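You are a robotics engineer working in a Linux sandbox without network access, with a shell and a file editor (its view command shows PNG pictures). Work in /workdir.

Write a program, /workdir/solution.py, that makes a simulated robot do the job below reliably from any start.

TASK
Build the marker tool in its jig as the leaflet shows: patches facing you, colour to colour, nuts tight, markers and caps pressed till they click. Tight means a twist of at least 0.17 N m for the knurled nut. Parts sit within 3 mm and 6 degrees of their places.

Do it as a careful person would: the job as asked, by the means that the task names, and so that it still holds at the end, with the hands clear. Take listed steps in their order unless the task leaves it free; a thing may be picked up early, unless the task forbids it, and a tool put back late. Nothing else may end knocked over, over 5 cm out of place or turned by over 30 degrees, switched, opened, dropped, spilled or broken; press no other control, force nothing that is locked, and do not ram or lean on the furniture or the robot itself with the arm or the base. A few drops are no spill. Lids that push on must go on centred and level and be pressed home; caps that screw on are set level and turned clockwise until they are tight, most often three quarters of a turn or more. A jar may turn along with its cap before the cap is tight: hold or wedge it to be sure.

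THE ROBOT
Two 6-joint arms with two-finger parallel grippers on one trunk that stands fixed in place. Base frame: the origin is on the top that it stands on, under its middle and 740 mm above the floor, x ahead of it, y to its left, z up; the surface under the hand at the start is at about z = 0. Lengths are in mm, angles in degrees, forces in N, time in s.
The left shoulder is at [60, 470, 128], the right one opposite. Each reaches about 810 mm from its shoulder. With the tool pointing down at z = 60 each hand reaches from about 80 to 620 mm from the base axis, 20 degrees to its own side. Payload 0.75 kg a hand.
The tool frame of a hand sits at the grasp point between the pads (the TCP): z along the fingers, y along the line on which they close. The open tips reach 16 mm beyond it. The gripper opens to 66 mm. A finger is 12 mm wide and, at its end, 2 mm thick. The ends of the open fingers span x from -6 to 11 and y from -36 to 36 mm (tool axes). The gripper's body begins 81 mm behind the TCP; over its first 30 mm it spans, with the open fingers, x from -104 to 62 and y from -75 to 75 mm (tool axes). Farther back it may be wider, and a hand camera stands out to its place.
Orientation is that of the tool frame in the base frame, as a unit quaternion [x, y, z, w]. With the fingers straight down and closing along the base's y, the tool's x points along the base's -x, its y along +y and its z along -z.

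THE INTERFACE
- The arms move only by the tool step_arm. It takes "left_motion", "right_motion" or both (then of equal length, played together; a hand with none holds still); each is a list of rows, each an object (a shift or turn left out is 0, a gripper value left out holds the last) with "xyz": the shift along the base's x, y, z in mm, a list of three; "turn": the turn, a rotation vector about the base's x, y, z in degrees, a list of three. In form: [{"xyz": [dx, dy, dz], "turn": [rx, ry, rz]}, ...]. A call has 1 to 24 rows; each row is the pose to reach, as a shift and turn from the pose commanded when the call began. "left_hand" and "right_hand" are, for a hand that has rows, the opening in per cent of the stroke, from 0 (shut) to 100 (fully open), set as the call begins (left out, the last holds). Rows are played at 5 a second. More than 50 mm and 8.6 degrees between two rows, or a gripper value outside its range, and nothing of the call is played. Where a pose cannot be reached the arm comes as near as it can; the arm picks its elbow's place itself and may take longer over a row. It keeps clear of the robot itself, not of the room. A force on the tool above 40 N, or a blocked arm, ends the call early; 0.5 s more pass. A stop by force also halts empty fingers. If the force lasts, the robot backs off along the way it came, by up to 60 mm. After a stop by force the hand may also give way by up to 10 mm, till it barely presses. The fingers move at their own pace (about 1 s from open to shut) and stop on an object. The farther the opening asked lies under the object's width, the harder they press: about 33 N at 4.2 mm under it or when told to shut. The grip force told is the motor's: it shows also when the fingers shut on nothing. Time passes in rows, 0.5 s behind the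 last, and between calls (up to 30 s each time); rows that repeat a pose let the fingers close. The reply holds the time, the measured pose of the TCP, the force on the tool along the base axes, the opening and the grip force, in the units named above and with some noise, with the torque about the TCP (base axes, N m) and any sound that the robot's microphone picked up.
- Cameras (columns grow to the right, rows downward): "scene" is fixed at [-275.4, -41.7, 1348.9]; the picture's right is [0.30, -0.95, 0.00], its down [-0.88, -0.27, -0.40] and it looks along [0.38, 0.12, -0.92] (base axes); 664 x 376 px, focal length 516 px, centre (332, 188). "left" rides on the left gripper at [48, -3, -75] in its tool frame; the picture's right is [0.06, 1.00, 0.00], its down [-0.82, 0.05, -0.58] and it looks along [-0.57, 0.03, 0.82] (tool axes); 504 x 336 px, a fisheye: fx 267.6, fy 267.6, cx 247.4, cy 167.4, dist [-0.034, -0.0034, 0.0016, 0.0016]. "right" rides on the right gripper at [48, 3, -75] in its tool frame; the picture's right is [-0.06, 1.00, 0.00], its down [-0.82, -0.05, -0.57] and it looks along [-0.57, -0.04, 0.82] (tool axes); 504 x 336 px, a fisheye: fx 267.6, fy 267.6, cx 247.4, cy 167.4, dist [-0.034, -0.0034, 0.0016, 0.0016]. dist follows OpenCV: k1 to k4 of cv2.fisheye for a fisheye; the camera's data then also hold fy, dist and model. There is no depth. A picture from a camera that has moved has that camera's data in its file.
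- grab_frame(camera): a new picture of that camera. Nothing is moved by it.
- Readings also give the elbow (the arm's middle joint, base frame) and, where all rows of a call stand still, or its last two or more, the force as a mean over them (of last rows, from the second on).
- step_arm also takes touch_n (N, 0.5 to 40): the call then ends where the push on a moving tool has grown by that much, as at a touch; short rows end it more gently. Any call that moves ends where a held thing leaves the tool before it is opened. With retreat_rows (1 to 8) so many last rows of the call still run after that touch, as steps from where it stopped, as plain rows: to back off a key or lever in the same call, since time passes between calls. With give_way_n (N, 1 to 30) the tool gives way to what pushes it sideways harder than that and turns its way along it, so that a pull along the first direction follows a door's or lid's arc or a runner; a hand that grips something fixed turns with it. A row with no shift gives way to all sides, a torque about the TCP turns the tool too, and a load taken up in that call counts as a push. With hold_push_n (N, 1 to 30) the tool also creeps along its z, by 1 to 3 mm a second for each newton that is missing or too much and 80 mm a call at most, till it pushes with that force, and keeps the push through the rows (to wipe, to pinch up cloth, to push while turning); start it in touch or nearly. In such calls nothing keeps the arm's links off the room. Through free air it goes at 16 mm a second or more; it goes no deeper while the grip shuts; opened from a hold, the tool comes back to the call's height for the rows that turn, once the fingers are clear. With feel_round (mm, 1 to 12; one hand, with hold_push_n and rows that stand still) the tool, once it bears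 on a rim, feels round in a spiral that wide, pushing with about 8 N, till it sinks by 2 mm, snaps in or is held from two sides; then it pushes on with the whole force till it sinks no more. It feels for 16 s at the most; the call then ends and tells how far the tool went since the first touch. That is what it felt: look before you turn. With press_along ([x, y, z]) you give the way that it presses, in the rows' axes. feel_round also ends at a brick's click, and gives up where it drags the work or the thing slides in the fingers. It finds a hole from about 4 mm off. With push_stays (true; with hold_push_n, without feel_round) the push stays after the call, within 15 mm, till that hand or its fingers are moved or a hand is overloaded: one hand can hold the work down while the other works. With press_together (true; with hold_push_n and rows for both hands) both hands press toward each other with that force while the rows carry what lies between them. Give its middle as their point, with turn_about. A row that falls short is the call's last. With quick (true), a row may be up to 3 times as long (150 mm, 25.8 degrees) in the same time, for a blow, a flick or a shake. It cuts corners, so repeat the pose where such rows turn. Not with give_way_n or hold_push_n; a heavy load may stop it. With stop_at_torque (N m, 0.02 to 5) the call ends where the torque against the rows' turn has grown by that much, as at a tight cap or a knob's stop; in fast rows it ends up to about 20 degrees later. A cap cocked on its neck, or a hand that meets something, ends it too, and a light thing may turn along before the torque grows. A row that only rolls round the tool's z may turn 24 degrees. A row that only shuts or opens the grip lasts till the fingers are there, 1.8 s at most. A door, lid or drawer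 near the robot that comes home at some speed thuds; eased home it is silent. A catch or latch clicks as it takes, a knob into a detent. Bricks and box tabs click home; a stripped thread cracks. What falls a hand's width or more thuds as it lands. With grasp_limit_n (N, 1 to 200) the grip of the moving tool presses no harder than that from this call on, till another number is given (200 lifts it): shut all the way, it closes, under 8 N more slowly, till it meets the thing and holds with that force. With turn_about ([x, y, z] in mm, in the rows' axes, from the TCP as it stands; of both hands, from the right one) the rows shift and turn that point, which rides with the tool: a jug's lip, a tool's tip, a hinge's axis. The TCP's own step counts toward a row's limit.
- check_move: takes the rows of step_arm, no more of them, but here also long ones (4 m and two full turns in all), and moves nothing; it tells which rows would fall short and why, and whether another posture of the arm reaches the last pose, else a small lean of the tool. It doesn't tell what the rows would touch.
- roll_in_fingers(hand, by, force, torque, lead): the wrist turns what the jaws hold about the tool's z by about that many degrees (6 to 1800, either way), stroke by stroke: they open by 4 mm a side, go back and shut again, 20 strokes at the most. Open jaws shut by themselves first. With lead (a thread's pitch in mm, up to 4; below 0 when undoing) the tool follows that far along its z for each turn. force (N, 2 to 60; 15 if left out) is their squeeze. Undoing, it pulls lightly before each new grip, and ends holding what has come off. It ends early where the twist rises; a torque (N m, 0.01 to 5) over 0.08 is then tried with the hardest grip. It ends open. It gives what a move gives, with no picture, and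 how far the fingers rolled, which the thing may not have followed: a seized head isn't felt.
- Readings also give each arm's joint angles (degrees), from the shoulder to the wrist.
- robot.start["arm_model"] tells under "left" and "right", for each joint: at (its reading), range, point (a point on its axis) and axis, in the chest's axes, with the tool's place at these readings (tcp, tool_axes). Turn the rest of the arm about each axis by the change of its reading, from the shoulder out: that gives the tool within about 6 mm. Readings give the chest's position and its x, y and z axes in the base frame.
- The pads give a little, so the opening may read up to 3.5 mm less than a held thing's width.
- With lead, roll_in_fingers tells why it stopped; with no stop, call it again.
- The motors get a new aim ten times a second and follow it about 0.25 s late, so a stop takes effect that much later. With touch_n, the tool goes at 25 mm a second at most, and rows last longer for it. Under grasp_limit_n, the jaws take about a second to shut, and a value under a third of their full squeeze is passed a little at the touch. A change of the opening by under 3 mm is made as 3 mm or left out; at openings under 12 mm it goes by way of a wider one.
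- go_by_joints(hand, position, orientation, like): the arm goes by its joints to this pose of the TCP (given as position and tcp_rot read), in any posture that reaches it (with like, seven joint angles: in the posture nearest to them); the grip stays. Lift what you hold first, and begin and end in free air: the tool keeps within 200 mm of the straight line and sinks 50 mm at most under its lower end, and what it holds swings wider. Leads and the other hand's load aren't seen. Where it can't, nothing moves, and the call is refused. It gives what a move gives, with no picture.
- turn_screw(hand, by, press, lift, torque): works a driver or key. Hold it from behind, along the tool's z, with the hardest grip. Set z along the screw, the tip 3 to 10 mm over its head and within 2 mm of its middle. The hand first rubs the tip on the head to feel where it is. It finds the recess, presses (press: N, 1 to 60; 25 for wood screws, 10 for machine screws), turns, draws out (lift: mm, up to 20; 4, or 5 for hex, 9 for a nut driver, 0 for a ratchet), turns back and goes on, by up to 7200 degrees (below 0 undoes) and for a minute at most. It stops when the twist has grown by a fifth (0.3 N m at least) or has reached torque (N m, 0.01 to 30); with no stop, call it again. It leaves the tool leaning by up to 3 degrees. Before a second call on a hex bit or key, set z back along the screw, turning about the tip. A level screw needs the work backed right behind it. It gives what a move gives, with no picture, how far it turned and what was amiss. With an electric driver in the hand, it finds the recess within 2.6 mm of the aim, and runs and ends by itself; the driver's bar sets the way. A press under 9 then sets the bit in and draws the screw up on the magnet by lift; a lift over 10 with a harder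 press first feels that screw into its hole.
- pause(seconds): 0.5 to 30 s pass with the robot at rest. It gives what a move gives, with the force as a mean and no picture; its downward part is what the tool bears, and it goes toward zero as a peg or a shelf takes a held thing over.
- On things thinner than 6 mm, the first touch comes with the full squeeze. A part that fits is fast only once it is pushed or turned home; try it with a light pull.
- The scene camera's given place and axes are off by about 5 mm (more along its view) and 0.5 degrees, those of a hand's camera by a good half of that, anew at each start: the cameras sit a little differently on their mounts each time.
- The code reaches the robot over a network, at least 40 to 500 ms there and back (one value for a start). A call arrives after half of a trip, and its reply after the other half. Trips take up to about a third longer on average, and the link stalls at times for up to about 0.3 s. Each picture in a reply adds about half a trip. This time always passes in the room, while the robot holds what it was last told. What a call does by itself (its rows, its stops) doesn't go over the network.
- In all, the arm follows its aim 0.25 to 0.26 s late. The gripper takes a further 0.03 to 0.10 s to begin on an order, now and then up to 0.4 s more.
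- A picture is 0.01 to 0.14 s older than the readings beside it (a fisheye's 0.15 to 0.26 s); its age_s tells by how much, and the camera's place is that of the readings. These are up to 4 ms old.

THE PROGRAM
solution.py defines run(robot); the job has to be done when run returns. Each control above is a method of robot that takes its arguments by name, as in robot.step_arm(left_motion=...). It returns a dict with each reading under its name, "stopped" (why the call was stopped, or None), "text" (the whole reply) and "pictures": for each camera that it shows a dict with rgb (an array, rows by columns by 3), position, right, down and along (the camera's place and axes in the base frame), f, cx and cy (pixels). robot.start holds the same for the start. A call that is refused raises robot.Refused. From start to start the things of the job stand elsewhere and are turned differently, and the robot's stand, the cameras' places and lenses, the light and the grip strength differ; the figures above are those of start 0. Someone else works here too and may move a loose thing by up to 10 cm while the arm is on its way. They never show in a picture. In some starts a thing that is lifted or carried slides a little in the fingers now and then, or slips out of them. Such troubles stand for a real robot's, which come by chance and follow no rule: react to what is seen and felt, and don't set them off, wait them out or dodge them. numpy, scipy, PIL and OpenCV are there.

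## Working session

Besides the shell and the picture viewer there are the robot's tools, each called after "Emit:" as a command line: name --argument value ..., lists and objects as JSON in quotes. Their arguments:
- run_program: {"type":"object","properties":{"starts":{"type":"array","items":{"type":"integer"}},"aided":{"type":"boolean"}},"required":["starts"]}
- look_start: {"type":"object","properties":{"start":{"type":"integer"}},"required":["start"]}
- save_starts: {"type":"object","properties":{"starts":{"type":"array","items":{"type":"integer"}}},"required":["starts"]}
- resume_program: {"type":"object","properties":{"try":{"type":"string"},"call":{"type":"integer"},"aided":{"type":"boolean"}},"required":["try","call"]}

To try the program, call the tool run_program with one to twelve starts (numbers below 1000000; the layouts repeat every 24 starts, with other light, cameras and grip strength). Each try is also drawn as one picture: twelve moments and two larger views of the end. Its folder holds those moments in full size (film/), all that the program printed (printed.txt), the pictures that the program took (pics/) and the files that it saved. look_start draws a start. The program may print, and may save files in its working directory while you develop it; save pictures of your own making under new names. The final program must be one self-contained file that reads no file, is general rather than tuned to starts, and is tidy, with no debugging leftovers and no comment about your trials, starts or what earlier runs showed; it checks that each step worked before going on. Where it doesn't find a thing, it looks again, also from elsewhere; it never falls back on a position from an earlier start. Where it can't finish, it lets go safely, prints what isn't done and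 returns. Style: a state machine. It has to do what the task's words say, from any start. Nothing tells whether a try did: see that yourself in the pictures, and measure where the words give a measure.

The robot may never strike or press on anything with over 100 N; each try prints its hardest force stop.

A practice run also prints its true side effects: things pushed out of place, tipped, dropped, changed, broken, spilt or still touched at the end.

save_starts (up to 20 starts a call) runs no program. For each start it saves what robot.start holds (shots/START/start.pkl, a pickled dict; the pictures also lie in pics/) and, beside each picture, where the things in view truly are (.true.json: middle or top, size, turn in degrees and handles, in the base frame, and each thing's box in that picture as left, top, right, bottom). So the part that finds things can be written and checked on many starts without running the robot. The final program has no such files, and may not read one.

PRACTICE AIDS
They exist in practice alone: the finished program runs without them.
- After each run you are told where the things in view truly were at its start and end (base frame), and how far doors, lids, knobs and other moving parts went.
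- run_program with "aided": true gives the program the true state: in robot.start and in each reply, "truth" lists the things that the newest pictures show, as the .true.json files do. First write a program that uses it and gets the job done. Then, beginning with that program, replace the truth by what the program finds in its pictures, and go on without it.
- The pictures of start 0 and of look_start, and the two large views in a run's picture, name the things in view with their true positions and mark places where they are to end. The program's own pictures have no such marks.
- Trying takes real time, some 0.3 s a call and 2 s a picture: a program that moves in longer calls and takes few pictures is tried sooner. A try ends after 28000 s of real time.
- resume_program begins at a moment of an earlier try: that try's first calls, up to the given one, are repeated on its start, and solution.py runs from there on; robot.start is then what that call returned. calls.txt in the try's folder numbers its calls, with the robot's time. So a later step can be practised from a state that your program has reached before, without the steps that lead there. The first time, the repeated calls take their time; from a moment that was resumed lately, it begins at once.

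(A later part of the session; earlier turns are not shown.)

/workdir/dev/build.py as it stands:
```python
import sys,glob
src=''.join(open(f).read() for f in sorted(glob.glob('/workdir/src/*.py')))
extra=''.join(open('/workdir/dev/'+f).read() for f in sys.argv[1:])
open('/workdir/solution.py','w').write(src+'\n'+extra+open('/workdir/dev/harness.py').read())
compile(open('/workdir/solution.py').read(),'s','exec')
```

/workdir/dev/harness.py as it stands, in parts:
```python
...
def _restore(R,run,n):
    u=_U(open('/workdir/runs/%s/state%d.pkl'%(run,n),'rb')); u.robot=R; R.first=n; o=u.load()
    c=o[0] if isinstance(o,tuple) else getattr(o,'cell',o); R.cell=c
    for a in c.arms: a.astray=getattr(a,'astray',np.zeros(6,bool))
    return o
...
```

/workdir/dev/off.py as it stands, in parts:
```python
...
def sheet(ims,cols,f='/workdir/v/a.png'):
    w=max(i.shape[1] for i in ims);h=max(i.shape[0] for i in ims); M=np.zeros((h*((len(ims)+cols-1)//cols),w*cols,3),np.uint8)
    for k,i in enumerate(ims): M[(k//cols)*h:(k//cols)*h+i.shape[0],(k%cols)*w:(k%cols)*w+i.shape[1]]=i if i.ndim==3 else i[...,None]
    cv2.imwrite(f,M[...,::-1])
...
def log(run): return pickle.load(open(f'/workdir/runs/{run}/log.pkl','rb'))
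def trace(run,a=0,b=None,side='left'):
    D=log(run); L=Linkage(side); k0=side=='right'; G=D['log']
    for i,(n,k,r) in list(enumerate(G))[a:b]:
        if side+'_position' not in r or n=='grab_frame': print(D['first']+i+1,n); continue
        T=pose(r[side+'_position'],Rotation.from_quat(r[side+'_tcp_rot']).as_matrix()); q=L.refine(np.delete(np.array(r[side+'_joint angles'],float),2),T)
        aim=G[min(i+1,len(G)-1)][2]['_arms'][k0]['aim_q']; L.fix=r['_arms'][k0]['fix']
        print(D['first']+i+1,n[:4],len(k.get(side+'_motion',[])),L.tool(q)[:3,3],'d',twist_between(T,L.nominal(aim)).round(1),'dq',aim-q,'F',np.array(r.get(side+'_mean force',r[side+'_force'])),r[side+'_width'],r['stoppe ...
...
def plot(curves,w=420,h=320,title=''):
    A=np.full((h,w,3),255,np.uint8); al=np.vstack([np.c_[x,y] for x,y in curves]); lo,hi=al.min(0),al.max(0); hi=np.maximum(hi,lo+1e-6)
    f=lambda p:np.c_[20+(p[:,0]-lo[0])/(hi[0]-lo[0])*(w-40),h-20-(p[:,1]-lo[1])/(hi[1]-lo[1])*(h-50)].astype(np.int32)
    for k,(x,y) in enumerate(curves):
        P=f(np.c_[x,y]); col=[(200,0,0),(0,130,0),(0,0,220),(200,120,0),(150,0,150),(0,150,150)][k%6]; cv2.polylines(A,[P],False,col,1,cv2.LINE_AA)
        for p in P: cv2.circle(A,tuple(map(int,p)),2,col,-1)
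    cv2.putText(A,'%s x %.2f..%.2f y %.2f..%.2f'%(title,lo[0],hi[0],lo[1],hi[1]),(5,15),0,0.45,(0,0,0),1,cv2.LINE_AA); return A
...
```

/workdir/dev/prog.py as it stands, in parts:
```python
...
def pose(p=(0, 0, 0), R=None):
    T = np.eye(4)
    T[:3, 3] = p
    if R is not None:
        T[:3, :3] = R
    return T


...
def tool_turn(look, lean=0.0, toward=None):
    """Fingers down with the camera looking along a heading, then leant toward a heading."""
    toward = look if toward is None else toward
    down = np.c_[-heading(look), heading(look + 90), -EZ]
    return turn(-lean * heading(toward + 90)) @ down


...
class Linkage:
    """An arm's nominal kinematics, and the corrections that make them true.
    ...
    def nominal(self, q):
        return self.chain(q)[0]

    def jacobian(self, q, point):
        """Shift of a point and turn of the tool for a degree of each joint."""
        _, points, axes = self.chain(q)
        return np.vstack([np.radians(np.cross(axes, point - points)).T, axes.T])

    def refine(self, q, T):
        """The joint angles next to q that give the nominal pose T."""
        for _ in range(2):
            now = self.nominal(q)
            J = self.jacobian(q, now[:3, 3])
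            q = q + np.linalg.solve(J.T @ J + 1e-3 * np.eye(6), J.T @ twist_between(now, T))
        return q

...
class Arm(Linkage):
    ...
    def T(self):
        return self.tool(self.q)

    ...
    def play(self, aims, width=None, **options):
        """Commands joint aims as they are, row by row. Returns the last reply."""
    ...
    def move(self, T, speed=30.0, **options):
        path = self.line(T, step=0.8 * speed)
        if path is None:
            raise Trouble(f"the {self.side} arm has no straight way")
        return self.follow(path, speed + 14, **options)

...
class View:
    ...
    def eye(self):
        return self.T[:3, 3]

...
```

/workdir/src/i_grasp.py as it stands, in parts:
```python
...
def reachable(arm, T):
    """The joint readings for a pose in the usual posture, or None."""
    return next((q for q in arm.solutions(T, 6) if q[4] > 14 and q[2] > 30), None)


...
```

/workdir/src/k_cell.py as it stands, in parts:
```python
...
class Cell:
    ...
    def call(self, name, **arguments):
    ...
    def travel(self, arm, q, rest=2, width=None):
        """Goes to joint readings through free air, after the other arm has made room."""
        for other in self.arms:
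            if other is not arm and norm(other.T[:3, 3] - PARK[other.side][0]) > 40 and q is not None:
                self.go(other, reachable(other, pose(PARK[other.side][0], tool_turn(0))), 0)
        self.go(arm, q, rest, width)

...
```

```bash
cd /workdir; head -22 runs/021_start26/printed.txt; cd dev; python3 -c "
from off import *
trace('021_start26',108,132); trace('021_start26',142,162)" | cut -c1-190
```

```text
[78 t=0] None
  inspect spring [534.  425.   10.2] True 2 0.17
trouble: there is no spring where one was thought to be
  found spring [442.  378.   18.2]
[90 t=198] spring
  inspect spring [432. 388.  23.] False 2 0.24
trouble: there is no spring where one was thought to be
  found spring [587. 508.  15.]
[102 t=226] spring
  inspect spring [588. 510.  15.] False 2 0.67
spring left  cost 5.1 lean 0 40.4 40.4
  pick spring [-1.  -1.8  0.   0.   0.   0. ] 0.68
  pick spring [0.4 1.  0.  0.  0.  0. ] 0.7
  grip 19.2 [ 1.78  2.68  2.93 -0.28  0.51 -0.53]
  anchor [ 0.24 -0.24 -0.78  0.03  0.04  0.08] 0.65
  anchor [ 0.41 -0.25 -0.69  0.01  0.06  0.16] 0.67
  aligned False [-0.06 -0.11 19.17] [-0.19 -0.15  0.15]
  sink 9.5 [ 0.35 -0.26 13.17 -0.35 -0.48  0.18] [-1.9  2.7 15.5] None None
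  feel [ 2.1   4.61  2.32 -0.74  0.2  -0.09] stopped in row 2 (left hand): it sank and bears again, or is held from two sides; the commanded pose is now the measured one None
  sink 0 [ 2.3   3.47  1.7   0.87 -0.59  0.13] [-8.8 13.9  0.1] None None
[142 t=301] spring
  inspect spring [170. 153.  15.] False 2 0.69
187 step 3 [267.11 178.88 132.46] d [ 4.7 -3.4  7.1 -0.6 -1.8  0.6] dq [ 0.3  -0.33 -0.99 -1.13 -0.14  1.23] F [ 3.7  -5.52  2.81] 19.6 
188 step 2 [267.11 179.08 132.26] d [ 5.3 -3.4  7.4 -0.5 -1.9  0.3] dq [ 0.32 -0.31 -1.06 -1.32 -0.14  1.04] F [ 1.7 -2.   0.1] 19.6 
189 step 2 [268.62 177.77 134.07] d [ 6.1 -5.3  9.6 -0.9 -2.1  0.8] dq [ 0.36 -0.26 -1.55 -1.25 -0.03  1.54] F [-2.7  3.4 -5.3] 19.6 
190 step 2 [267.72 178.67 133.26] d [ 3.8 -1.6  5.8 -0.  -1.5  0.8] dq [ 0.34 -0.23 -0.83 -1.29  0.21  1.53] F [ 4.4 -4.9  1.3] 19.6 
191 grab_frame
192 step 3 [267.51 178.13 122.66] d [ 5.4 -3.4  0.9  0.3 -0.9  0.5] dq [ 0.13  0.84 -1.23 -0.99  0.15  0.93] F [ 1.05 -1.16  4.65] 19.6 
193 step 2 [267.61 177.71 125.36] d [ 7.2 -5.6 11.4 -1.3 -2.1  0.6] dq [ 0.11 -0.49 -1.65 -1.01 -0.09  1.01] F [-1.9  3.9 -5. ] 19.6 
194 step 2 [268.21 176.92 125.27] d [ 5.2 -2.9  7.7 -0.8 -1.7  0.6] dq [ 0.09 -0.46 -0.95 -0.95 -0.13  0.99] F [ 4.2 -6.6  1.9] 19.6 
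195 step 2 [268.01 177.12 125.17] d [ 5.4 -3.1  7.8 -0.8 -1.7  0.6] dq [ 0.08 -0.42 -1.03 -0.95 -0.1   0.98] F [ 4.47 -6.24  1.99] 19.6 
196 grab_frame
197 step 2 [268.02 177.02 124.98] d [ 5.2 -2.7  7.1 -0.7 -1.8  0.5] dq [ 0.14 -0.45 -0.83 -1.08 -0.26  0.98] F [ 3.6 -5.7  2.3] 19.6 
198 step 2 [267.82 177.12 124.78] d [ 5.4 -2.8  7.3 -0.7 -1.8  0.5] dq [ 0.12 -0.43 -0.9  -1.08 -0.22  0.96] F [ 4.12 -5.03  2.04] 19.6 
199 step 2 [267.72 177.22 124.58] d [ 5.5 -2.9  7.5 -0.7 -1.8  0.5] dq [ 0.12 -0.42 -0.96 -1.08 -0.18  0.96] F [ 3.65 -4.75  1.94] 19.6 
200 step 2 [267.62 177.32 124.48] d [ 5.6 -3.   7.6 -0.7 -1.8  0.5] dq [ 0.11 -0.4  -1.   -1.08 -0.15  0.95] F [ 3.08 -4.27  1.1 ] 19.6 
201 step 2 [267.51 177.33 124.48] d [ 5.7 -3.   7.6 -0.7 -1.8  0.5] dq [ 0.1  -0.39 -1.01 -1.08 -0.15  0.94] F [ 3.04 -4.17  1.15] 19.6 
202 step 2 [267.41 177.43 124.38] d [ 5.8 -3.1  7.7 -0.7 -1.8  0.5] dq [ 0.1  -0.37 -1.06 -1.08 -0.12  0.93] F [ 2.61 -3.22  0.89] 19.6 
203 step 5 [267.52 175.35 121.5 ] d [ 5.7 -1.1 -5.8  0.5 -0.9  0.9] dq [-0.05  1.09 -0.21 -1.14 -0.93  1.28] F [ 1.  -1.6 19.6] 19.6 
204 step 2 [268.97 178.63 118.62] d [-0.  0. -0. -0. -0.  0.] dq [0. 0. 0. 0. 0. 0.] F [0.72 0.23 9.44] 18.9 
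205 step 2 [271.76 184.83 112.64] d [ 0.  0.  0. -0.  0. -0.] dq [0. 0. 0. 0. 0. 0.] F [-0.17  0.51  9.5 ] 18.9 stopped in row 2 (left hand): it sank and bears again, or is held from two sid
206 step 4 [271.51 178.51 111.03] d [ 4.2 -7.  -1.7 -0.8 -0.6 -0.2] dq [ 0.13  0.91 -0.84 -0.09 -1.09  0.03] F [-10.9  14.9   4.3] 19.2 
207 step 2 [271.34 177.63 111.46] d [ 4.5 -5.2  3.7 -0.9 -1.1 -0.2] dq [ 0.07  0.09 -0.88 -0.39 -0.6   0.07] F [-8.4 12.6 -4.1] 18.9 
208 step 4 [275.7  172.84 116.63] d [ 0.  -1.4 -0.9  0.3 -0.1 -0.2] dq [ 0.23  0.37 -0.28 -0.21  0.1   0.1 ] F [-4.64  7.64 -2.8 ] 39.9 
209 step 7 [278.61 166.14 157.77] d [ 0.8 -8.6  9.8 -1.5 -0.9 -0.7] dq [ 0.58 -0.16 -1.7   0.07  0.06 -0.19] F [ 0.47  0.06 -6.16] 39.9 
210 grab_frame
221 step 7 [442.65 235.04  84.11] d [ 7.1 -3.8 15.  -0.3 -2.4  0.5] dq [ 0.4  -0.81 -1.71 -1.1   0.39  1.24] F [-0.52  0.36 -6.42] 16.4 
222 grab_frame
223 step 8 [273.85 176.99 179.91] d [-0.9  0.1  4.8 -0.3 -1.6 -0. ] dq [ 0.71 -0.99  0.31 -1.1  -0.44  0.86] F [ 6.22 -8.52  1.26] 16.4 
224 step 5 [269.42 179.44 156.53] d [ 2.2 -1.8 -5.9  0.9 -0.6  0.1] dq [ 0.46  1.04 -0.1  -1.07 -0.49  0.83] F [ 1.57 -1.75  4.1 ] 16.4 
225 step 2 [269.22 179.84 155.53] d [ 2.9 -1.8 -5.4  0.9 -0.6  0.3] dq [ 0.36  1.08 -0.23 -1.04 -0.43  0.91] F [ 1.3 -1.9  3.3] 16.4 
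226 grab_frame
227 step 3 [269.64 179.49 148.77] d [ 3.4 -1.7 -5.7  1.2 -0.8  0.4] dq [ 0.47  1.21 -0.34 -1.39 -0.34  1.2 ] F [ 1.16 -1.19  4.41] 16.4 
228 step 2 [270.43 179.19 149.16] d [ 5.  -4.9 -1.1  0.4 -1.1  0.4] dq [ 0.45  1.13 -1.15 -1.23 -0.23  1.15] F [-5.   8.2 -3.4] 16.4 
229 step 2 [270.33 179.19 148.76] d [ 2.5 -1.2 -5.4  1.2 -0.7  0.4] dq [ 0.47  1.06 -0.21 -1.29 -0.26  1.18] F [ 0.9 -0.2  1.5] 16.4 
230 step 2 [270.54 179.39 148.36] d [ 2.3 -1.4 -5.   1.2 -0.7  0.4] dq [ 0.52  1.05 -0.28 -1.3  -0.19  1.23] F [ 0.3 -0.3  1.4] 16.4 
231 grab_frame
232 step 2 [269.94 179.9  147.06] d [ 3.2 -2.3 -4.5  1.  -0.9  0.3] dq [ 0.52  1.08 -0.41 -1.36 -0.36  1.21] F [ 2.4 -2.9  3.6] 16.4 
233 step 2 [270.83 179.3  148.05] d [ 4.9 -5.6 -0.6  0.2 -1.1  0.3] dq [ 0.43  1.09 -1.2  -1.02 -0.32  1.04] F [-5.   7.  -2.4] 16.4 
234 step 2 [270.43 178.8  148.16] d [ 4.6 -5.1 -0.8  0.2 -1.   0.4] dq [ 0.39  1.04 -1.11 -0.98 -0.27  1.07] F [-3.3  4.6 -2.4] 16.4 
235 step 2 [270.23 179.   147.76] d [ 2.3 -1.7 -4.8  1.  -0.5  0.4] dq [ 0.38  1.07 -0.35 -0.98 -0.18  1.06] F [ 1.3 -0.1  2.9] 16.4 
236 step 2 [270.03 179.1  147.46] d [ 2.5 -1.8 -4.5  0.9 -0.6  0.4] dq [ 0.4   1.03 -0.36 -1.04 -0.23  1.1 ] F [ 1.22 -1.07  2.15] 16.4 
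237 step 2 [269.83 179.3  147.16] d [ 2.7 -2.  -4.2  0.9 -0.7  0.4] dq [ 0.42  1.01 -0.38 -1.1  -0.28  1.14] F [ 1.   -0.77  1.52] 16.4 
238 step 6 [269.13 179.45 140.17] d [ 3.6 -2.5 -6.3  0.9 -0.6  0.3] dq [ 0.29  1.34 -0.4  -1.01 -0.53  0.87] F [ 0.6 -1.6  4.2] 16.4 
239 step 6 [230.53 257.73 186.  ] d [ 3.2 -2.7 -1.  -0.  -1.2  0.7] dq [ 0.91  0.42  0.13 -1.76 -1.25  2.08] F [ 3.32 -5.64  3.51] 16.4 
240 grab_frame
```

View /workdir/runs/021_start26/film.png

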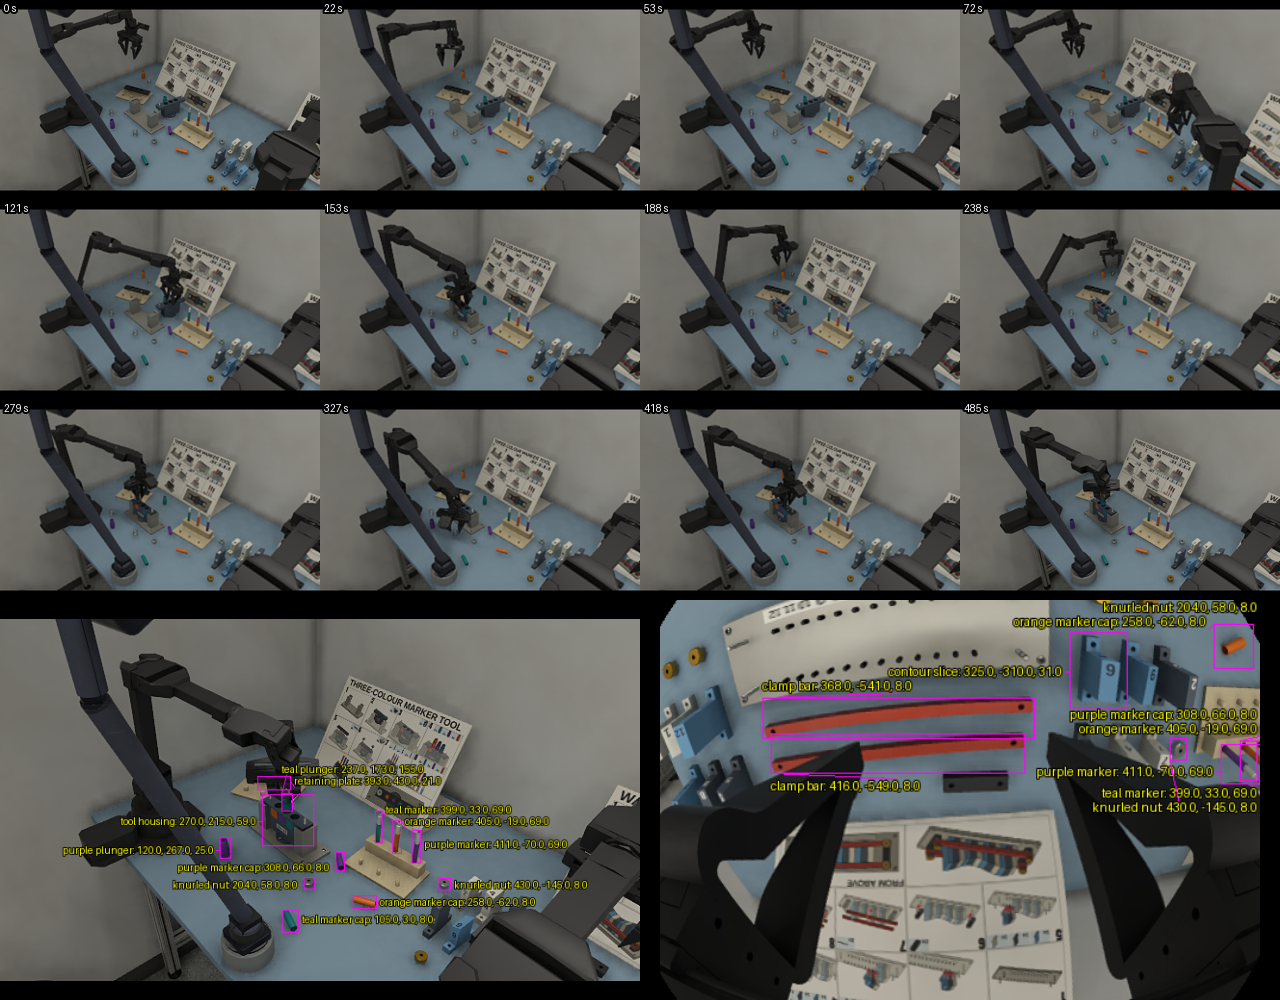

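```bash
cd /workdir/dev; python3 -c "
from off import *
G=log('021_start26')['log']
for i in (203,204,205): print(G[i-79][2]['text'][:1100],'\n')
print(G[205-79][2].keys())"
```

```text
time_s: 401.3
left_position: [270.1, 179.4, 121.6]
left_tcp_rot: [0.73, 0.683, 0.013, -0.005]
left_force: [1.0, -1.6, 19.6]
left_ft_torque: [0.32, 0.29, -0.01]
left_width: 19.6
left_grip_force: 30.8
left_joint angles: [55.0, 3.8, 0.0, 106.1, -1.6, 70.9, -38.4]
left_elbow: [106.0, 404.9, 422.9]
right_position: [298.8, -461.5, 262.2]
right_tcp_rot: [0.028, 0.998, 0.043, 0.03]
right_force: [0.2, -0.2, -0.5]
right_ft_torque: [-0.01, 0.0, -0.02]
right_width: 66.1
right_grip_force: 0.0
right_joint angles: [-2.1, -24.7, 0.0, 108.0, 4.9, 93.4, 1.5]
right_elbow: [-11.1, -466.9, 425.1]
left joints allow a turn about the tool's z of: [130.0, -210.0]
chest position: [0.1, 0.1, 127.7]
chest axes: [[1.0, 0.0, 0.0002], [0.0, 1.0, 0.0001], [-0.0002, -0.0001, 1.0]] 

time_s: 418.4
left_position: [271.5, 182.7, 118.7]
left_tcp_rot: [0.735, 0.678, 0.011, -0.008]
left_force: [-8.4, 9.3, 8.4]
left_mean force: [0.72, 0.23, 9.44]
left_ft_torque: [-0.1, -0.05, -0.01]
left_width: 18.9
left_grip_force: 30.8
left_joint angles: [54.3, 3.8, 0.0, 106.7, -1.2, 70.5, -39.9]
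left_elbow: [106.2, 405.9, 423.0]
right_position: [298.8, -461.5, 262.2]
right_tcp_rot: [0.028, 0.998, 0.043, 0.03]
right_force: [-0.9, -0.6, 0.1]
right_mean force: [0.0, 0.01, 0.01]
right_ft_torque: [-0.01, 0.0, -0.03]
right_width: 66.1
right_grip_force: 0.0
right_joint angles: [-2.1, -24.7, 0.0, 108.0, 4.9, 93.4, 1.5]
right_elbow: [-11.1, -466.9, 425.1]
left joints allow a turn about the tool's z of: [130.0, -210.0]
the left tool went since the first touch: [1.3, 3.1, -3.1]
chest position: [0.1, 0.1, 127.7]
chest axes: [[1.0, 0.0, 0.0001], [0.0, 1.0, 0.0001], [-0.0001, -0.0001, 1.0]] 

time_s: 430.4
left_position: [274.2, 188.9, 112.7]
left_tcp_rot: [0.734, 0.679, 0.01, -0.006]
left_force: [-1.2, 0.5, -0.7]
left_mean force: [-0.17, 0.51, 9.5]
left_ft_torque: [-0.21, -0.09, 0.0]
left_width: 18.9
left_grip_force: 31.4
left_joint angles: [53.3, 3.5, 0.0, 108.3, -1.1, 69.1, -40.8]
left_elbow: [106.9, 407.9, 424.3]
right_position: [298.8, -461.5, 262.2]
right_tcp_rot: [0.028, 0.998, 0.043, 0.03]
right_force: [-0.8, 0.6, -0.2]
right_mean force: [0.1, -0.06, 0.01]
right_ft_torque: [0.01, 0.02, -0.01]
right_width: 66.1
right_grip_force: 0.1
right_joint angles: [-2.1, -24.7, 0.0, 108.0, 4.9, 93.4, 1.5]
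right_elbow: [-11.1, -466.9, 425.1]
left joints allow a turn about the tool's z of: [130.0, -210.0]
the left tool went since the first touch: [2.5, 6.4, -5.7]
chest position: [0.1, 0.1, 127.7]
chest axes: [[1.0, 0.0, 0.0], [0.0, 1.0, 0.0], [0.0, 0.0, 1.0]]
stopped in row 2 (left hand): it sank and bears again, or is held from two sides; the commanded pose is now the measured one 

dict_keys(['stopped', 'text', 'time_s', 'left_position', 'left_tcp_rot', 'left_force', 'left_mean force', 'left_ft_torque', 'left_width', 'left_grip_force', 'left_joint angles', 'left_elbow', 'right_position', 'right_tcp_rot', 'right_force', 'right_mean force', 'right_ft_torque', 'right_width', 'right_grip_force', 'right_joint angles', 'right_elbow', "left joints allow a turn about the tool's z of", 'the left tool went since the first touch', 'chest position', 'chest axes', 'stopped in row 2 (left hand)', 'truth', 'pictures', '_arms'])
```

```bash
cd /workdir; cat > dev/x5.py <<'E'
_LIMIT=400
def _STOP(job,where=None): return False
def run(robot):
    c=_restore(robot,'020_start26',78); arm=c.left; H=c.housing
    T0=pose(H.T[:3,3]+(0,0,150),tool_turn(0)); c.travel(arm,reachable(arm,T0))
    def reset(q):
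        N=arm.nominal(q); t=robot.time; w=_tm.time()
        r=c.call('go_by_joints',hand='left',position=N[:3,3].tolist(),orientation=Rotation.from_matrix(N[:3,:3]).as_quat().tolist())
        print('reset',round(robot.time-t,1),round(_tm.time()-w,1),r['stopped'],[k for k in r if not k.startswith(('left_','right_','chest'))][3:],q-arm.q,arm.force); arm.aim,arm.aim_q=N,q.copy()
    q0=reachable(arm,T0)
    def seq():
        for d in(3,-3):
            arm.play([q0+d*2]*2); arm.play([q0+d,q0+d/2,q0,q0,q0]); print(' ',d,arm.aim_q-arm.q,arm.force,arm.torque)
    seq()
    for k in range(3):
        reset(q0); seq()
        arm.play([q0]*2,hold_push_n=1,press_along=[0,0,1]); print(arm.T[:3,3]); arm.move(T0); seq()
    reset(arm.q.copy()); seq()
E
python3 dev/build.py x5.py
```

```text
(no output)
```

Emit:
resume_program --try "020_start26" --call 78 --aided true

```text
start 26: the program ran to its end; ended at 174 s after 2 calls; force stops 0; side effects: none; picture: runs/022_start26/film.png
truly, at the start (base frame, mm): tool housing middle [402.0, 161.0, 49.0], turned 169.0 degrees; retaining plate middle [393.0, 430.0, 21.0], turned -67.0 degrees; coil spring middle [171.0, 155.0, 15.0], turned 155.0 degrees; orange plunger middle [528.0, 539.0, 25.0], turned 155.0 degrees; coil spring middle [173.0, 358.0, 15.0], turned 122.0 degrees; purple plunger middle [120.0, 267.0, 25.0], turned 130.0 degrees; coil spring middle [516.0, 466.0, 15.0], turned 14.0 degrees; teal plunger middle [439.0, 243.0, 25.0], turned -77.0 degrees; orange marker middle [405.0, -19.0, 69.0], turned 96.0 degrees; orange marker cap middle [258.0, -62.0, 8.0], turned 118.0 degrees; purple marker middle [411.0, -70.0, 69.0], turned 96.0 degrees; purple marker cap middle [308.0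, 66.0, 8.0], turned -36.0 degrees; teal marker middle [399.0, 33.0, 69.0], turned 96.0 degrees; teal marker cap middle [105.0, 3.0, 8.0], turned 72.0 degrees; knurled nut middle [204.0, 58.0, 8.0], turned -116.0 degrees; knurled nut middle [430.0, -145.0, 8.0], turned 127.0 degrees
truly, at the end (base frame, mm): tool housing middle [270.0, 215.0, 59.0], turned -90.0 degrees; retaining plate middle [393.0, 430.0, 21.0], turned -67.0 degrees; coil spring middle [171.0, 155.0, 15.0], turned 155.0 degrees; orange plunger middle [528.0, 539.0, 25.0], turned 155.0 degrees; coil spring middle [173.0, 358.0, 15.0], turned 122.0 degrees; purple plunger middle [120.0, 267.0, 25.0], turned 130.0 degrees; coil spring middle [516.0, 466.0, 15.0], turned 14.0 degrees; teal plunger middle [439.0, 243.0, 25.0], turned -77.0 degrees; orange marker middle [405.0, -19.0, 69.0], turned 96.0 degrees; orange marker cap middle [258.0, -62.0, 8.0], turned 118.0 degrees; purple marker middle [411.0, -70.0, 69.0], turned 96.0 degrees; purple marker cap middle [308.0, 66.0, 8.0], turned -36.0 degrees; teal marker middle [399.0, 33.0, 69.0], turned 96.0 degrees; teal marker cap middle [105.0, 3.0, 8.0], turned 72.0 degrees; knurled nut middle [204.0, 58.0, 8.0], turned -116.0 degrees; knurled nut middle [430.0, -145.0, 8.0], turned 127.0 degrees
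Traceback (most recent call last):
  File "solution.py", line 2003, in run
    try: _run0(R)
         ~~~~~^^^
  File "solution.py", line 1957, in run
    seq()
    ~~~^^
  File "solution.py", line 1956, in seq
    arm.play([q0+d*2]*2); arm.play([q0+d,q0+d/2,q0,q0,q0]); print(' ',d,arm.aim_q-arm.q,arm.force,arm.torque)
    ~~~~~~~~^^^^^^^^^^^^
  File "solution.py", line 264, in play
    reply = self.cell.call("step_arm", **{f"{self.side}_motion": self.rows(poses)}, **options)
  File "solution.py", line 1517, in call
    reply = getattr(self.robot, name)(**arguments)
  File "solution.py", line 1973, in f
    r=getattr(s._r,name)(**k); s.truth=r.get('truth',s.truth); s.time=r.get('time_s',s.time); d=dict(r)
Refused: row 1 steps farther than a row can; nothing moved

real 1 s cpu 1 s
```

```bash
cd /workdir; sed -i 's/arm.play(\[q0+d\*2\]\*2)/arm.play([q0+d,q0+d*2,q0+d*2])/' dev/x5.py; python3 dev/build.py x5.py
```

```text
(no output)
```

Emit:
resume_program --try "020_start26" --call 78

```text
start 26: the program ran to its end; ended at 174 s after 2 calls; force stops 0; side effects: none; picture: runs/023_start26/film.png
truly, at the start (base frame, mm): tool housing middle [402.0, 161.0, 49.0], turned 169.0 degrees; retaining plate middle [393.0, 430.0, 21.0], turned -67.0 degrees; coil spring middle [171.0, 155.0, 15.0], turned 155.0 degrees; orange plunger middle [528.0, 539.0, 25.0], turned 155.0 degrees; coil spring middle [173.0, 358.0, 15.0], turned 122.0 degrees; purple plunger middle [120.0, 267.0, 25.0], turned 130.0 degrees; coil spring middle [516.0, 466.0, 15.0], turned 14.0 degrees; teal plunger middle [439.0, 243.0, 25.0], turned -77.0 degrees; orange marker middle [405.0, -19.0, 69.0], turned 96.0 degrees; orange marker cap middle [258.0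, -62.0, 8.0], turned 118.0 degrees; purple marker middle [411.0, -70.0, 69.0], turned 96.0 degrees; purple marker cap middle [308.0, 66.0, 8.0], turned -36.0 degrees; teal marker middle [399.0, 33.0, 69.0], turned 96.0 degrees; teal marker cap middle [105.0, 3.0, 8.0], turned 72.0 degrees; knurled nut middle [204.0, 58.0, 8.0], turned -116.0 degrees; knurled nut middle [430.0, -145.0, 8.0], turned 127.0 degrees
truly, at the end (base frame, mm): tool housing middle [270.0, 215.0, 59.0], turned -90.0 degrees; retaining plate middle [393.0, 430.0, 21.0], turned -67.0 degrees; coil spring middle [171.0, 155.0, 15.0], turned 155.0 degrees; orange plunger middle [528.0, 539.0, 25.0], turned 155.0 degrees; coil spring middle [173.0, 358.0, 15.0], turned 122.0 degrees; purple plunger middle [120.0, 267.0, 25.0], turned 130.0 degrees; coil spring middle [516.0, 466.0, 15.0], turned 14.0 degrees; teal plunger middle [439.0, 243.0, 25.0], turned -77.0 degrees; orange marker middle [405.0, -19.0, 69.0], turned 96.0 degrees; orange marker cap middle [258.0, -62.0, 8.0], turned 118.0 degrees; purple marker middle [411.0, -70.0, 69.0], turned 96.0 degrees; purple marker cap middle [308.0, 66.0, 8.0], turned -36.0 degrees; teal marker middle [399.0, 33.0, 69.0], turned 96.0 degrees; teal marker cap middle [105.0, 3.0, 8.0], turned 72.0 degrees; knurled nut middle [204.0, 58.0, 8.0], turned -116.0 degrees; knurled nut middle [430.0, -145.0, 8.0], turned 127.0 degrees
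Traceback (most recent call last):
  File "solution.py", line 2003, in run
    try: _run0(R)
         ~~~~~^^^
  File "solution.py", line 1957, in run
    seq()
    ~~~^^
  File "solution.py", line 1956, in seq
    arm.play([q0+d,q0+d*2,q0+d*2]); arm.play([q0+d,q0+d/2,q0,q0,q0]); print(' ',d,arm.aim_q-arm.q,arm.force,arm.torque)
    ~~~~~~~~^^^^^^^^^^^^^^^^^^^^^^
  File "solution.py", line 264, in play
    reply = self.cell.call("step_arm", **{f"{self.side}_motion": self.rows(poses)}, **options)
  File "solution.py", line 1517, in call
    reply = getattr(self.robot, name)(**arguments)
  File "solution.py", line 1973, in f
    r=getattr(s._r,name)(**k); s.truth=r.get('truth',s.truth); s.time=r.get('time_s',s.time); d=dict(r)
Refused: row 1 steps farther than a row can; nothing moved

real 1 s cpu 1 s
```

```bash
cd /workdir; sed -i 's/arm.play(\[q0+d,q0+d\*2,q0+d\*2\]); arm.play(\[q0+d,q0+d\/2,q0,q0,q0\])/arm.play(arm.subdivide([q0+d*2],40)); arm.play(arm.subdivide([q0+d,q0+d\/2,q0],40)+[q0,q0])/' dev/x5.py; python3 dev/build.py x5.py; grep -c subdivide dev/x5.py
```

```text
1
```

Emit:
resume_program --try "020_start26" --call 78

```text
start 26: the program ran to its end; ended at 242 s after 43 calls; force stops 0; side effects: none; picture: runs/024_start26/film.png
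truly, at the start (base frame, mm): tool housing middle [402.0, 161.0, 49.0], turned 169.0 degrees; retaining plate middle [393.0, 430.0, 21.0], turned -67.0 degrees; coil spring middle [171.0, 155.0, 15.0], turned 155.0 degrees; orange plunger middle [528.0, 539.0, 25.0], turned 155.0 degrees; coil spring middle [173.0, 358.0, 15.0], turned 122.0 degrees; purple plunger middle [120.0, 267.0, 25.0], turned 130.0 degrees; coil spring middle [516.0, 466.0, 15.0], turned 14.0 degrees; teal plunger middle [439.0, 243.0, 25.0], turned -77.0 degrees; orange marker middle [405.0, -19.0, 69.0], turned 96.0 degrees; orange marker cap middle [258.0, -62.0, 8.0], turned 118.0 degrees; purple marker middle [411.0, -70.0, 69.0], turned 96.0 degrees; purple marker cap middle [308.0, 66.0, 8.0], turned -36.0 degrees; teal marker middle [399.0, 33.0, 69.0], turned 96.0 degrees; teal marker cap middle [105.0, 3.0, 8.0], turned 72.0 degrees; knurled nut middle [204.0, 58.0, 8.0], turned -116.0 degrees; knurled nut middle [430.0, -145.0, 8.0], turned 127.0 degrees
truly, at the end (base frame, mm): tool housing middle [270.0, 215.0, 59.0], turned -90.0 degrees; retaining plate middle [393.0, 430.0, 21.0], turned -67.0 degrees; coil spring middle [171.0, 155.0, 15.0], turned 155.0 degrees; orange plunger middle [528.0, 539.0, 25.0], turned 155.0 degrees; coil spring middle [173.0, 358.0, 15.0], turned 122.0 degrees; purple plunger middle [120.0, 267.0, 25.0], turned 130.0 degrees; coil spring middle [516.0, 466.0, 15.0], turned 14.0 degrees; teal plunger middle [439.0, 243.0, 25.0], turned -77.0 degrees; orange marker middle [405.0, -19.0, 69.0], turned 96.0 degrees; orange marker cap middle [258.0, -62.0, 8.0], turned 118.0 degrees; purple marker middle [411.0, -70.0, 69.0], turned 96.0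 degrees; purple marker cap middle [308.0, 66.0, 8.0], turned -36.0 degrees; teal marker middle [399.0, 33.0, 69.0], turned 96.0 degrees; teal marker cap middle [105.0, 3.0, 8.0], turned 72.0 degrees; knurled nut middle [204.0, 58.0, 8.0], turned -116.0 degrees; knurled nut middle [430.0, -145.0, 8.0], turned 127.0 degrees
  3 [-0.46 -0.56 -1.19  0.02 -0.01 -0.32] [-0.05 -0.6  -4.54] [0.14 0.19 0.08]
  -3 [-0.11  1.34 -0.77  0.15  0.76  0.14] [ 0.45 -0.13  2.36] [-0.22 -0.13 -0.07]
reset 1.1 0.7 None ['pictures'] [-0.15  0.18 -0.74  0.18  0.42  0.08] [-5.3  5.  -2.2]
  3 [-0.02 -1.76 -0.57 -0.19 -0.06 -0.06] [ 0.14 -0.74 -4.45] [0.17 0.2  0.02]
  -3 [ 0.28 -0.   -0.02  0.03  0.06  0.09] [ 0.5  -0.26  2.81] [-0.16 -0.22 -0.01]
[270.22 214.07 160.67]
  3 [-0.05 -1.26 -1.22  0.01 -0.5  -0.02] [-0.1  -0.48 -4.49] [0.19 0.24 0.06]
  -3 [ 0.25  0.2  -0.27  0.11  0.03  0.51] [ 1.03 -0.53  2.94] [-0.11 -0.22 -0.02]
reset 1.1 0.4 None ['pictures'] [ 0.17 -0.22 -0.29  0.07 -0.02  0.43] [-2.6  4.5 -0.6]
  3 [-0.35 -1.8  -0.63 -0.02 -0.56 -0.55] [ 0.27 -0.87 -4.56] [0.15 0.22 0.03]
  -3 [ 0.24 -0.02  0.12  0.21  0.09  0.25] [ 1.18 -0.53  3.11] [-0.17 -0.21 -0.06]
[271.33 213.76 160.97]
  3 [-0.19 -1.6  -0.73  0.04 -0.16 -0.4 ] [-0.61 -0.5  -4.88] [0.12 0.2  0.1 ]
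  -3 [-0.3  -0.33  0.34  0.16  0.58 -0.29] [ 1.19 -0.47  3.13] [-0.21 -0.12 -0.03]
reset 1.1 0.4 None ['pictures'] [-0.09 -0.3  -0.03  0.03  0.37 -0.06] [ 0.9 -2.6  3.1]
  3 [-0.22 -1.91 -0.5   0.   -0.4  -0.42] [-0.27 -0.14 -4.23] [0.15 0.2  0.05]
  -3 [-0.07  0.02 -0.37  0.14  0.63  0.05] [ 1.04 -0.36  2.74] [-0.05 -0.2  -0.04]
[269.4  212.5  158.78]
  3 [-0.51 -1.67 -1.06 -0.16  0.08 -0.45] [-0.16 -0.24 -4.61] [0.12 0.18 0.05]
  -3 [-0.18 -0.05 -0.26  0.13  0.58 -0.05] [ 0.68 -0.82  2.86] [-0.15 -0.22  0.01]
reset 1.1 0.3 None ['pictures'] [-0.05 -0.08 -0.11  0.08  0.1  -0.07] [-1.3 -0.7  4. ]
  3 [-0.03 -1.78 -0.66 -0.31 -0.35  0.07] [-0.43 -0.61 -4.45] [0.19 0.22 0.04]
  -3 [ 0.14 -0.01 -0.04  0.21  0.23  0.26] [ 0.95 -1.    2.83] [-0.15 -0.21 -0.08]
real 24 s cpu 1 s
```

```bash
cd /workdir; cat > dev/x5.py <<'E'
_LIMIT=400
def _STOP(job,where=None): return False
def run(robot):
    c=_restore(robot,'020_start26',78); arm=c.left; H=c.housing
    T0=pose(H.T[:3,3]+(0,0,150),tool_turn(0)); c.travel(arm,reachable(arm,T0))
    def reset(q):
        N=arm.nominal(q)
        r=c.call('go_by_joints',hand='left',position=N[:3,3].tolist(),orientation=Rotation.from_matrix(N[:3,:3]).as_quat().tolist()); arm.aim,arm.aim_q=N,q.copy()
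    q0=reachable(arm,T0)
    for j,st in((0,0.05),(2,0.06),(4,0.1),(1,0.15)):
        reset(q0)
        for k in range(1,29): arm.play([q0+np.eye(6)[j]*st*k]*3)
E
python3 dev/build.py x5.py
```

```text
(no output)
```

Emit:
resume_program --try "020_start26" --call 78

```text
start 26: the program ran to its end; ended at 342 s after 117 calls; force stops 0; side effects: none; picture: runs/025_start26/film.png
truly, at the start (base frame, mm): tool housing middle [402.0, 161.0, 49.0], turned 169.0 degrees; retaining plate middle [393.0, 430.0, 21.0], turned -67.0 degrees; coil spring middle [171.0, 155.0, 15.0], turned 155.0 degrees; orange plunger middle [528.0, 539.0, 25.0], turned 155.0 degrees; coil spring middle [173.0, 358.0, 15.0], turned 122.0 degrees; purple plunger middle [120.0, 267.0, 25.0], turned 130.0 degrees; coil spring middle [516.0, 466.0, 15.0], turned 14.0 degrees; teal plunger middle [439.0, 243.0, 25.0], turned -77.0 degrees; orange marker middle [405.0, -19.0, 69.0], turned 96.0 degrees; orange marker cap middle [258.0, -62.0, 8.0], turned 118.0 degrees; purple marker middle [411.0, -70.0, 69.0], turned 96.0 degrees; purple marker cap middle [308.0, 66.0, 8.0], turned -36.0 degrees; teal marker middle [399.0, 33.0, 69.0], turned 96.0 degrees; teal marker cap middle [105.0, 3.0, 8.0], turned 72.0 degrees; knurled nut middle [204.0, 58.0, 8.0], turned -116.0 degrees; knurled nut middle [430.0, -145.0, 8.0], turned 127.0 degrees
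truly, at the end (base frame, mm): tool housing middle [270.0, 215.0, 59.0], turned -90.0 degrees; retaining plate middle [393.0, 430.0, 21.0], turned -67.0 degrees; coil spring middle [171.0, 155.0, 15.0], turned 155.0 degrees; orange plunger middle [528.0, 539.0, 25.0], turned 155.0 degrees; coil spring middle [173.0, 358.0, 15.0], turned 122.0 degrees; purple plunger middle [120.0, 267.0, 25.0], turned 130.0 degrees; coil spring middle [516.0, 466.0, 15.0], turned 14.0 degrees; teal plunger middle [439.0, 243.0, 25.0], turned -77.0 degrees; orange marker middle [405.0, -19.0, 69.0], turned 96.0 degrees; orange marker cap middle [258.0, -62.0, 8.0], turned 118.0 degrees; purple marker middle [411.0, -70.0, 69.0], turned 96.0 degrees; purple marker cap middle [308.0, 66.0, 8.0], turned -36.0 degrees; teal marker middle [399.0, 33.0, 69.0], turned 96.0 degrees; teal marker cap middle [105.0, 3.0, 8.0], turned 72.0 degrees; knurled nut middle [204.0, 58.0, 8.0], turned -116.0 degrees; knurled nut middle [430.0, -145.0, 8.0], turned 127.0 degrees
real 59 s cpu 2 s
```

```bash
cd /workdir/dev; cat > t32.py <<'E'
from off import *
G=log(sorted(glob.glob('/workdir/runs/*'))[-1].split('/')[-1])['log']; L=Linkage('left'); ims=[]; Q=[];TA=[]
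for n,k,r in G[1:]:
    T=pose(r['left_position'],Rotation.from_quat(r['left_tcp_rot']).as_matrix()); q=L.refine(np.delete(np.array(r['left_joint angles'],float),2),T)
    J=L.jacobian(q,T[:3,3]); tau=np.degrees(J[:3].T@np.array(r.get('left_mean force',r['left_force'])))/1000+J[3:].T@np.array(r['left_ft_torque']); Q.append(q); TA.append(tau)
Q=np.array(Q).reshape(4,29,6); TA=np.array(TA).reshape(4,29,6); x=np.arange(29)
for i,j in enumerate((0,2,4,1)):
    ims.append(plot([(x,Q[i,:,m]-Q[i,0,m]) for m in range(6)],title='q step j%d'%(j+1))); 
for i,j in enumerate((0,2,4,1)): ims.append(plot([(x,TA[i,:,m]) for m in range(6)],title='tau'))
sheet(ims,4)
E
python3 t32.py
```

```text
(no output)
```

View /workdir/v/a.png

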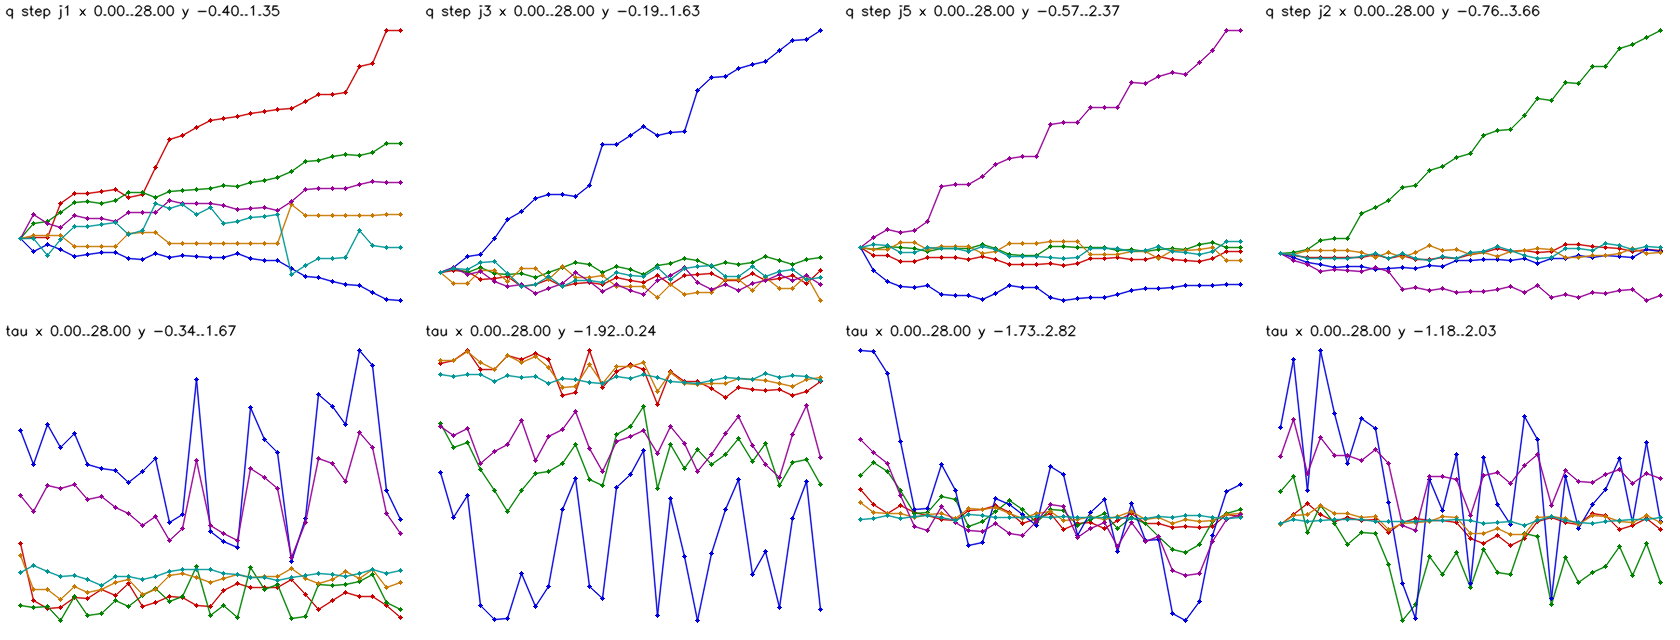

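```bash
cd /workdir; sed -i 's/arm.play(\[q0+np.eye(6)\[j\]\*st\*k\]\*3)/q=q0+np.eye(6)[j]*st*k; arm.play([q+np.eye(6)[5]*2,q,q])/' dev/x5.py; python3 dev/build.py x5.py
```

```text
(no output)
```

Emit:
resume_program --try "020_start26" --call 78

```text
start 26: the program ran to its end; ended at 342 s after 117 calls; force stops 0; side effects: none; picture: runs/026_start26/film.png
truly, at the start (base frame, mm): tool housing middle [402.0, 161.0, 49.0], turned 169.0 degrees; retaining plate middle [393.0, 430.0, 21.0], turned -67.0 degrees; coil spring middle [171.0, 155.0, 15.0], turned 155.0 degrees; orange plunger middle [528.0, 539.0, 25.0], turned 155.0 degrees; coil spring middle [173.0, 358.0, 15.0], turned 122.0 degrees; purple plunger middle [120.0, 267.0, 25.0], turned 130.0 degrees; coil spring middle [516.0, 466.0, 15.0], turned 14.0 degrees; teal plunger middle [439.0, 243.0, 25.0], turned -77.0 degrees; orange marker middle [405.0, -19.0, 69.0], turned 96.0 degrees; orange marker cap middle [258.0, -62.0, 8.0], turned 118.0 degrees; purple marker middle [411.0, -70.0, 69.0], turned 96.0 degrees; purple marker cap middle [308.0, 66.0, 8.0], turned -36.0 degrees; teal marker middle [399.0, 33.0, 69.0], turned 96.0 degrees; teal marker cap middle [105.0, 3.0, 8.0], turned 72.0 degrees; knurled nut middle [204.0, 58.0, 8.0], turned -116.0 degrees; knurled nut middle [430.0, -145.0, 8.0], turned 127.0 degrees
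truly, at the end (base frame, mm): tool housing middle [270.0, 215.0, 59.0], turned -90.0 degrees; retaining plate middle [393.0, 430.0, 21.0], turned -67.0 degrees; coil spring middle [171.0, 155.0, 15.0], turned 155.0 degrees; orange plunger middle [528.0, 539.0, 25.0], turned 155.0 degrees; coil spring middle [173.0, 358.0, 15.0], turned 122.0 degrees; purple plunger middle [120.0, 267.0, 25.0], turned 130.0 degrees; coil spring middle [516.0, 466.0, 15.0], turned 14.0 degrees; teal plunger middle [439.0, 243.0, 25.0], turned -77.0 degrees; orange marker middle [405.0, -19.0, 69.0], turned 96.0 degrees; orange marker cap middle [258.0, -62.0, 8.0], turned 118.0 degrees; purple marker middle [411.0, -70.0, 69.0], turned 96.0 degrees; purple marker cap middle [308.0, 66.0, 8.0], turned -36.0 degrees; teal marker middle [399.0, 33.0, 69.0], turned 96.0 degrees; teal marker cap middle [105.0, 3.0, 8.0], turned 72.0 degrees; knurled nut middle [204.0, 58.0, 8.0], turned -116.0 degrees; knurled nut middle [430.0, -145.0, 8.0], turned 127.0 degrees
real 52 s cpu 1 s
```

```bash
cd /workdir/dev; python3 t32.py
```

```text
(no output)
```

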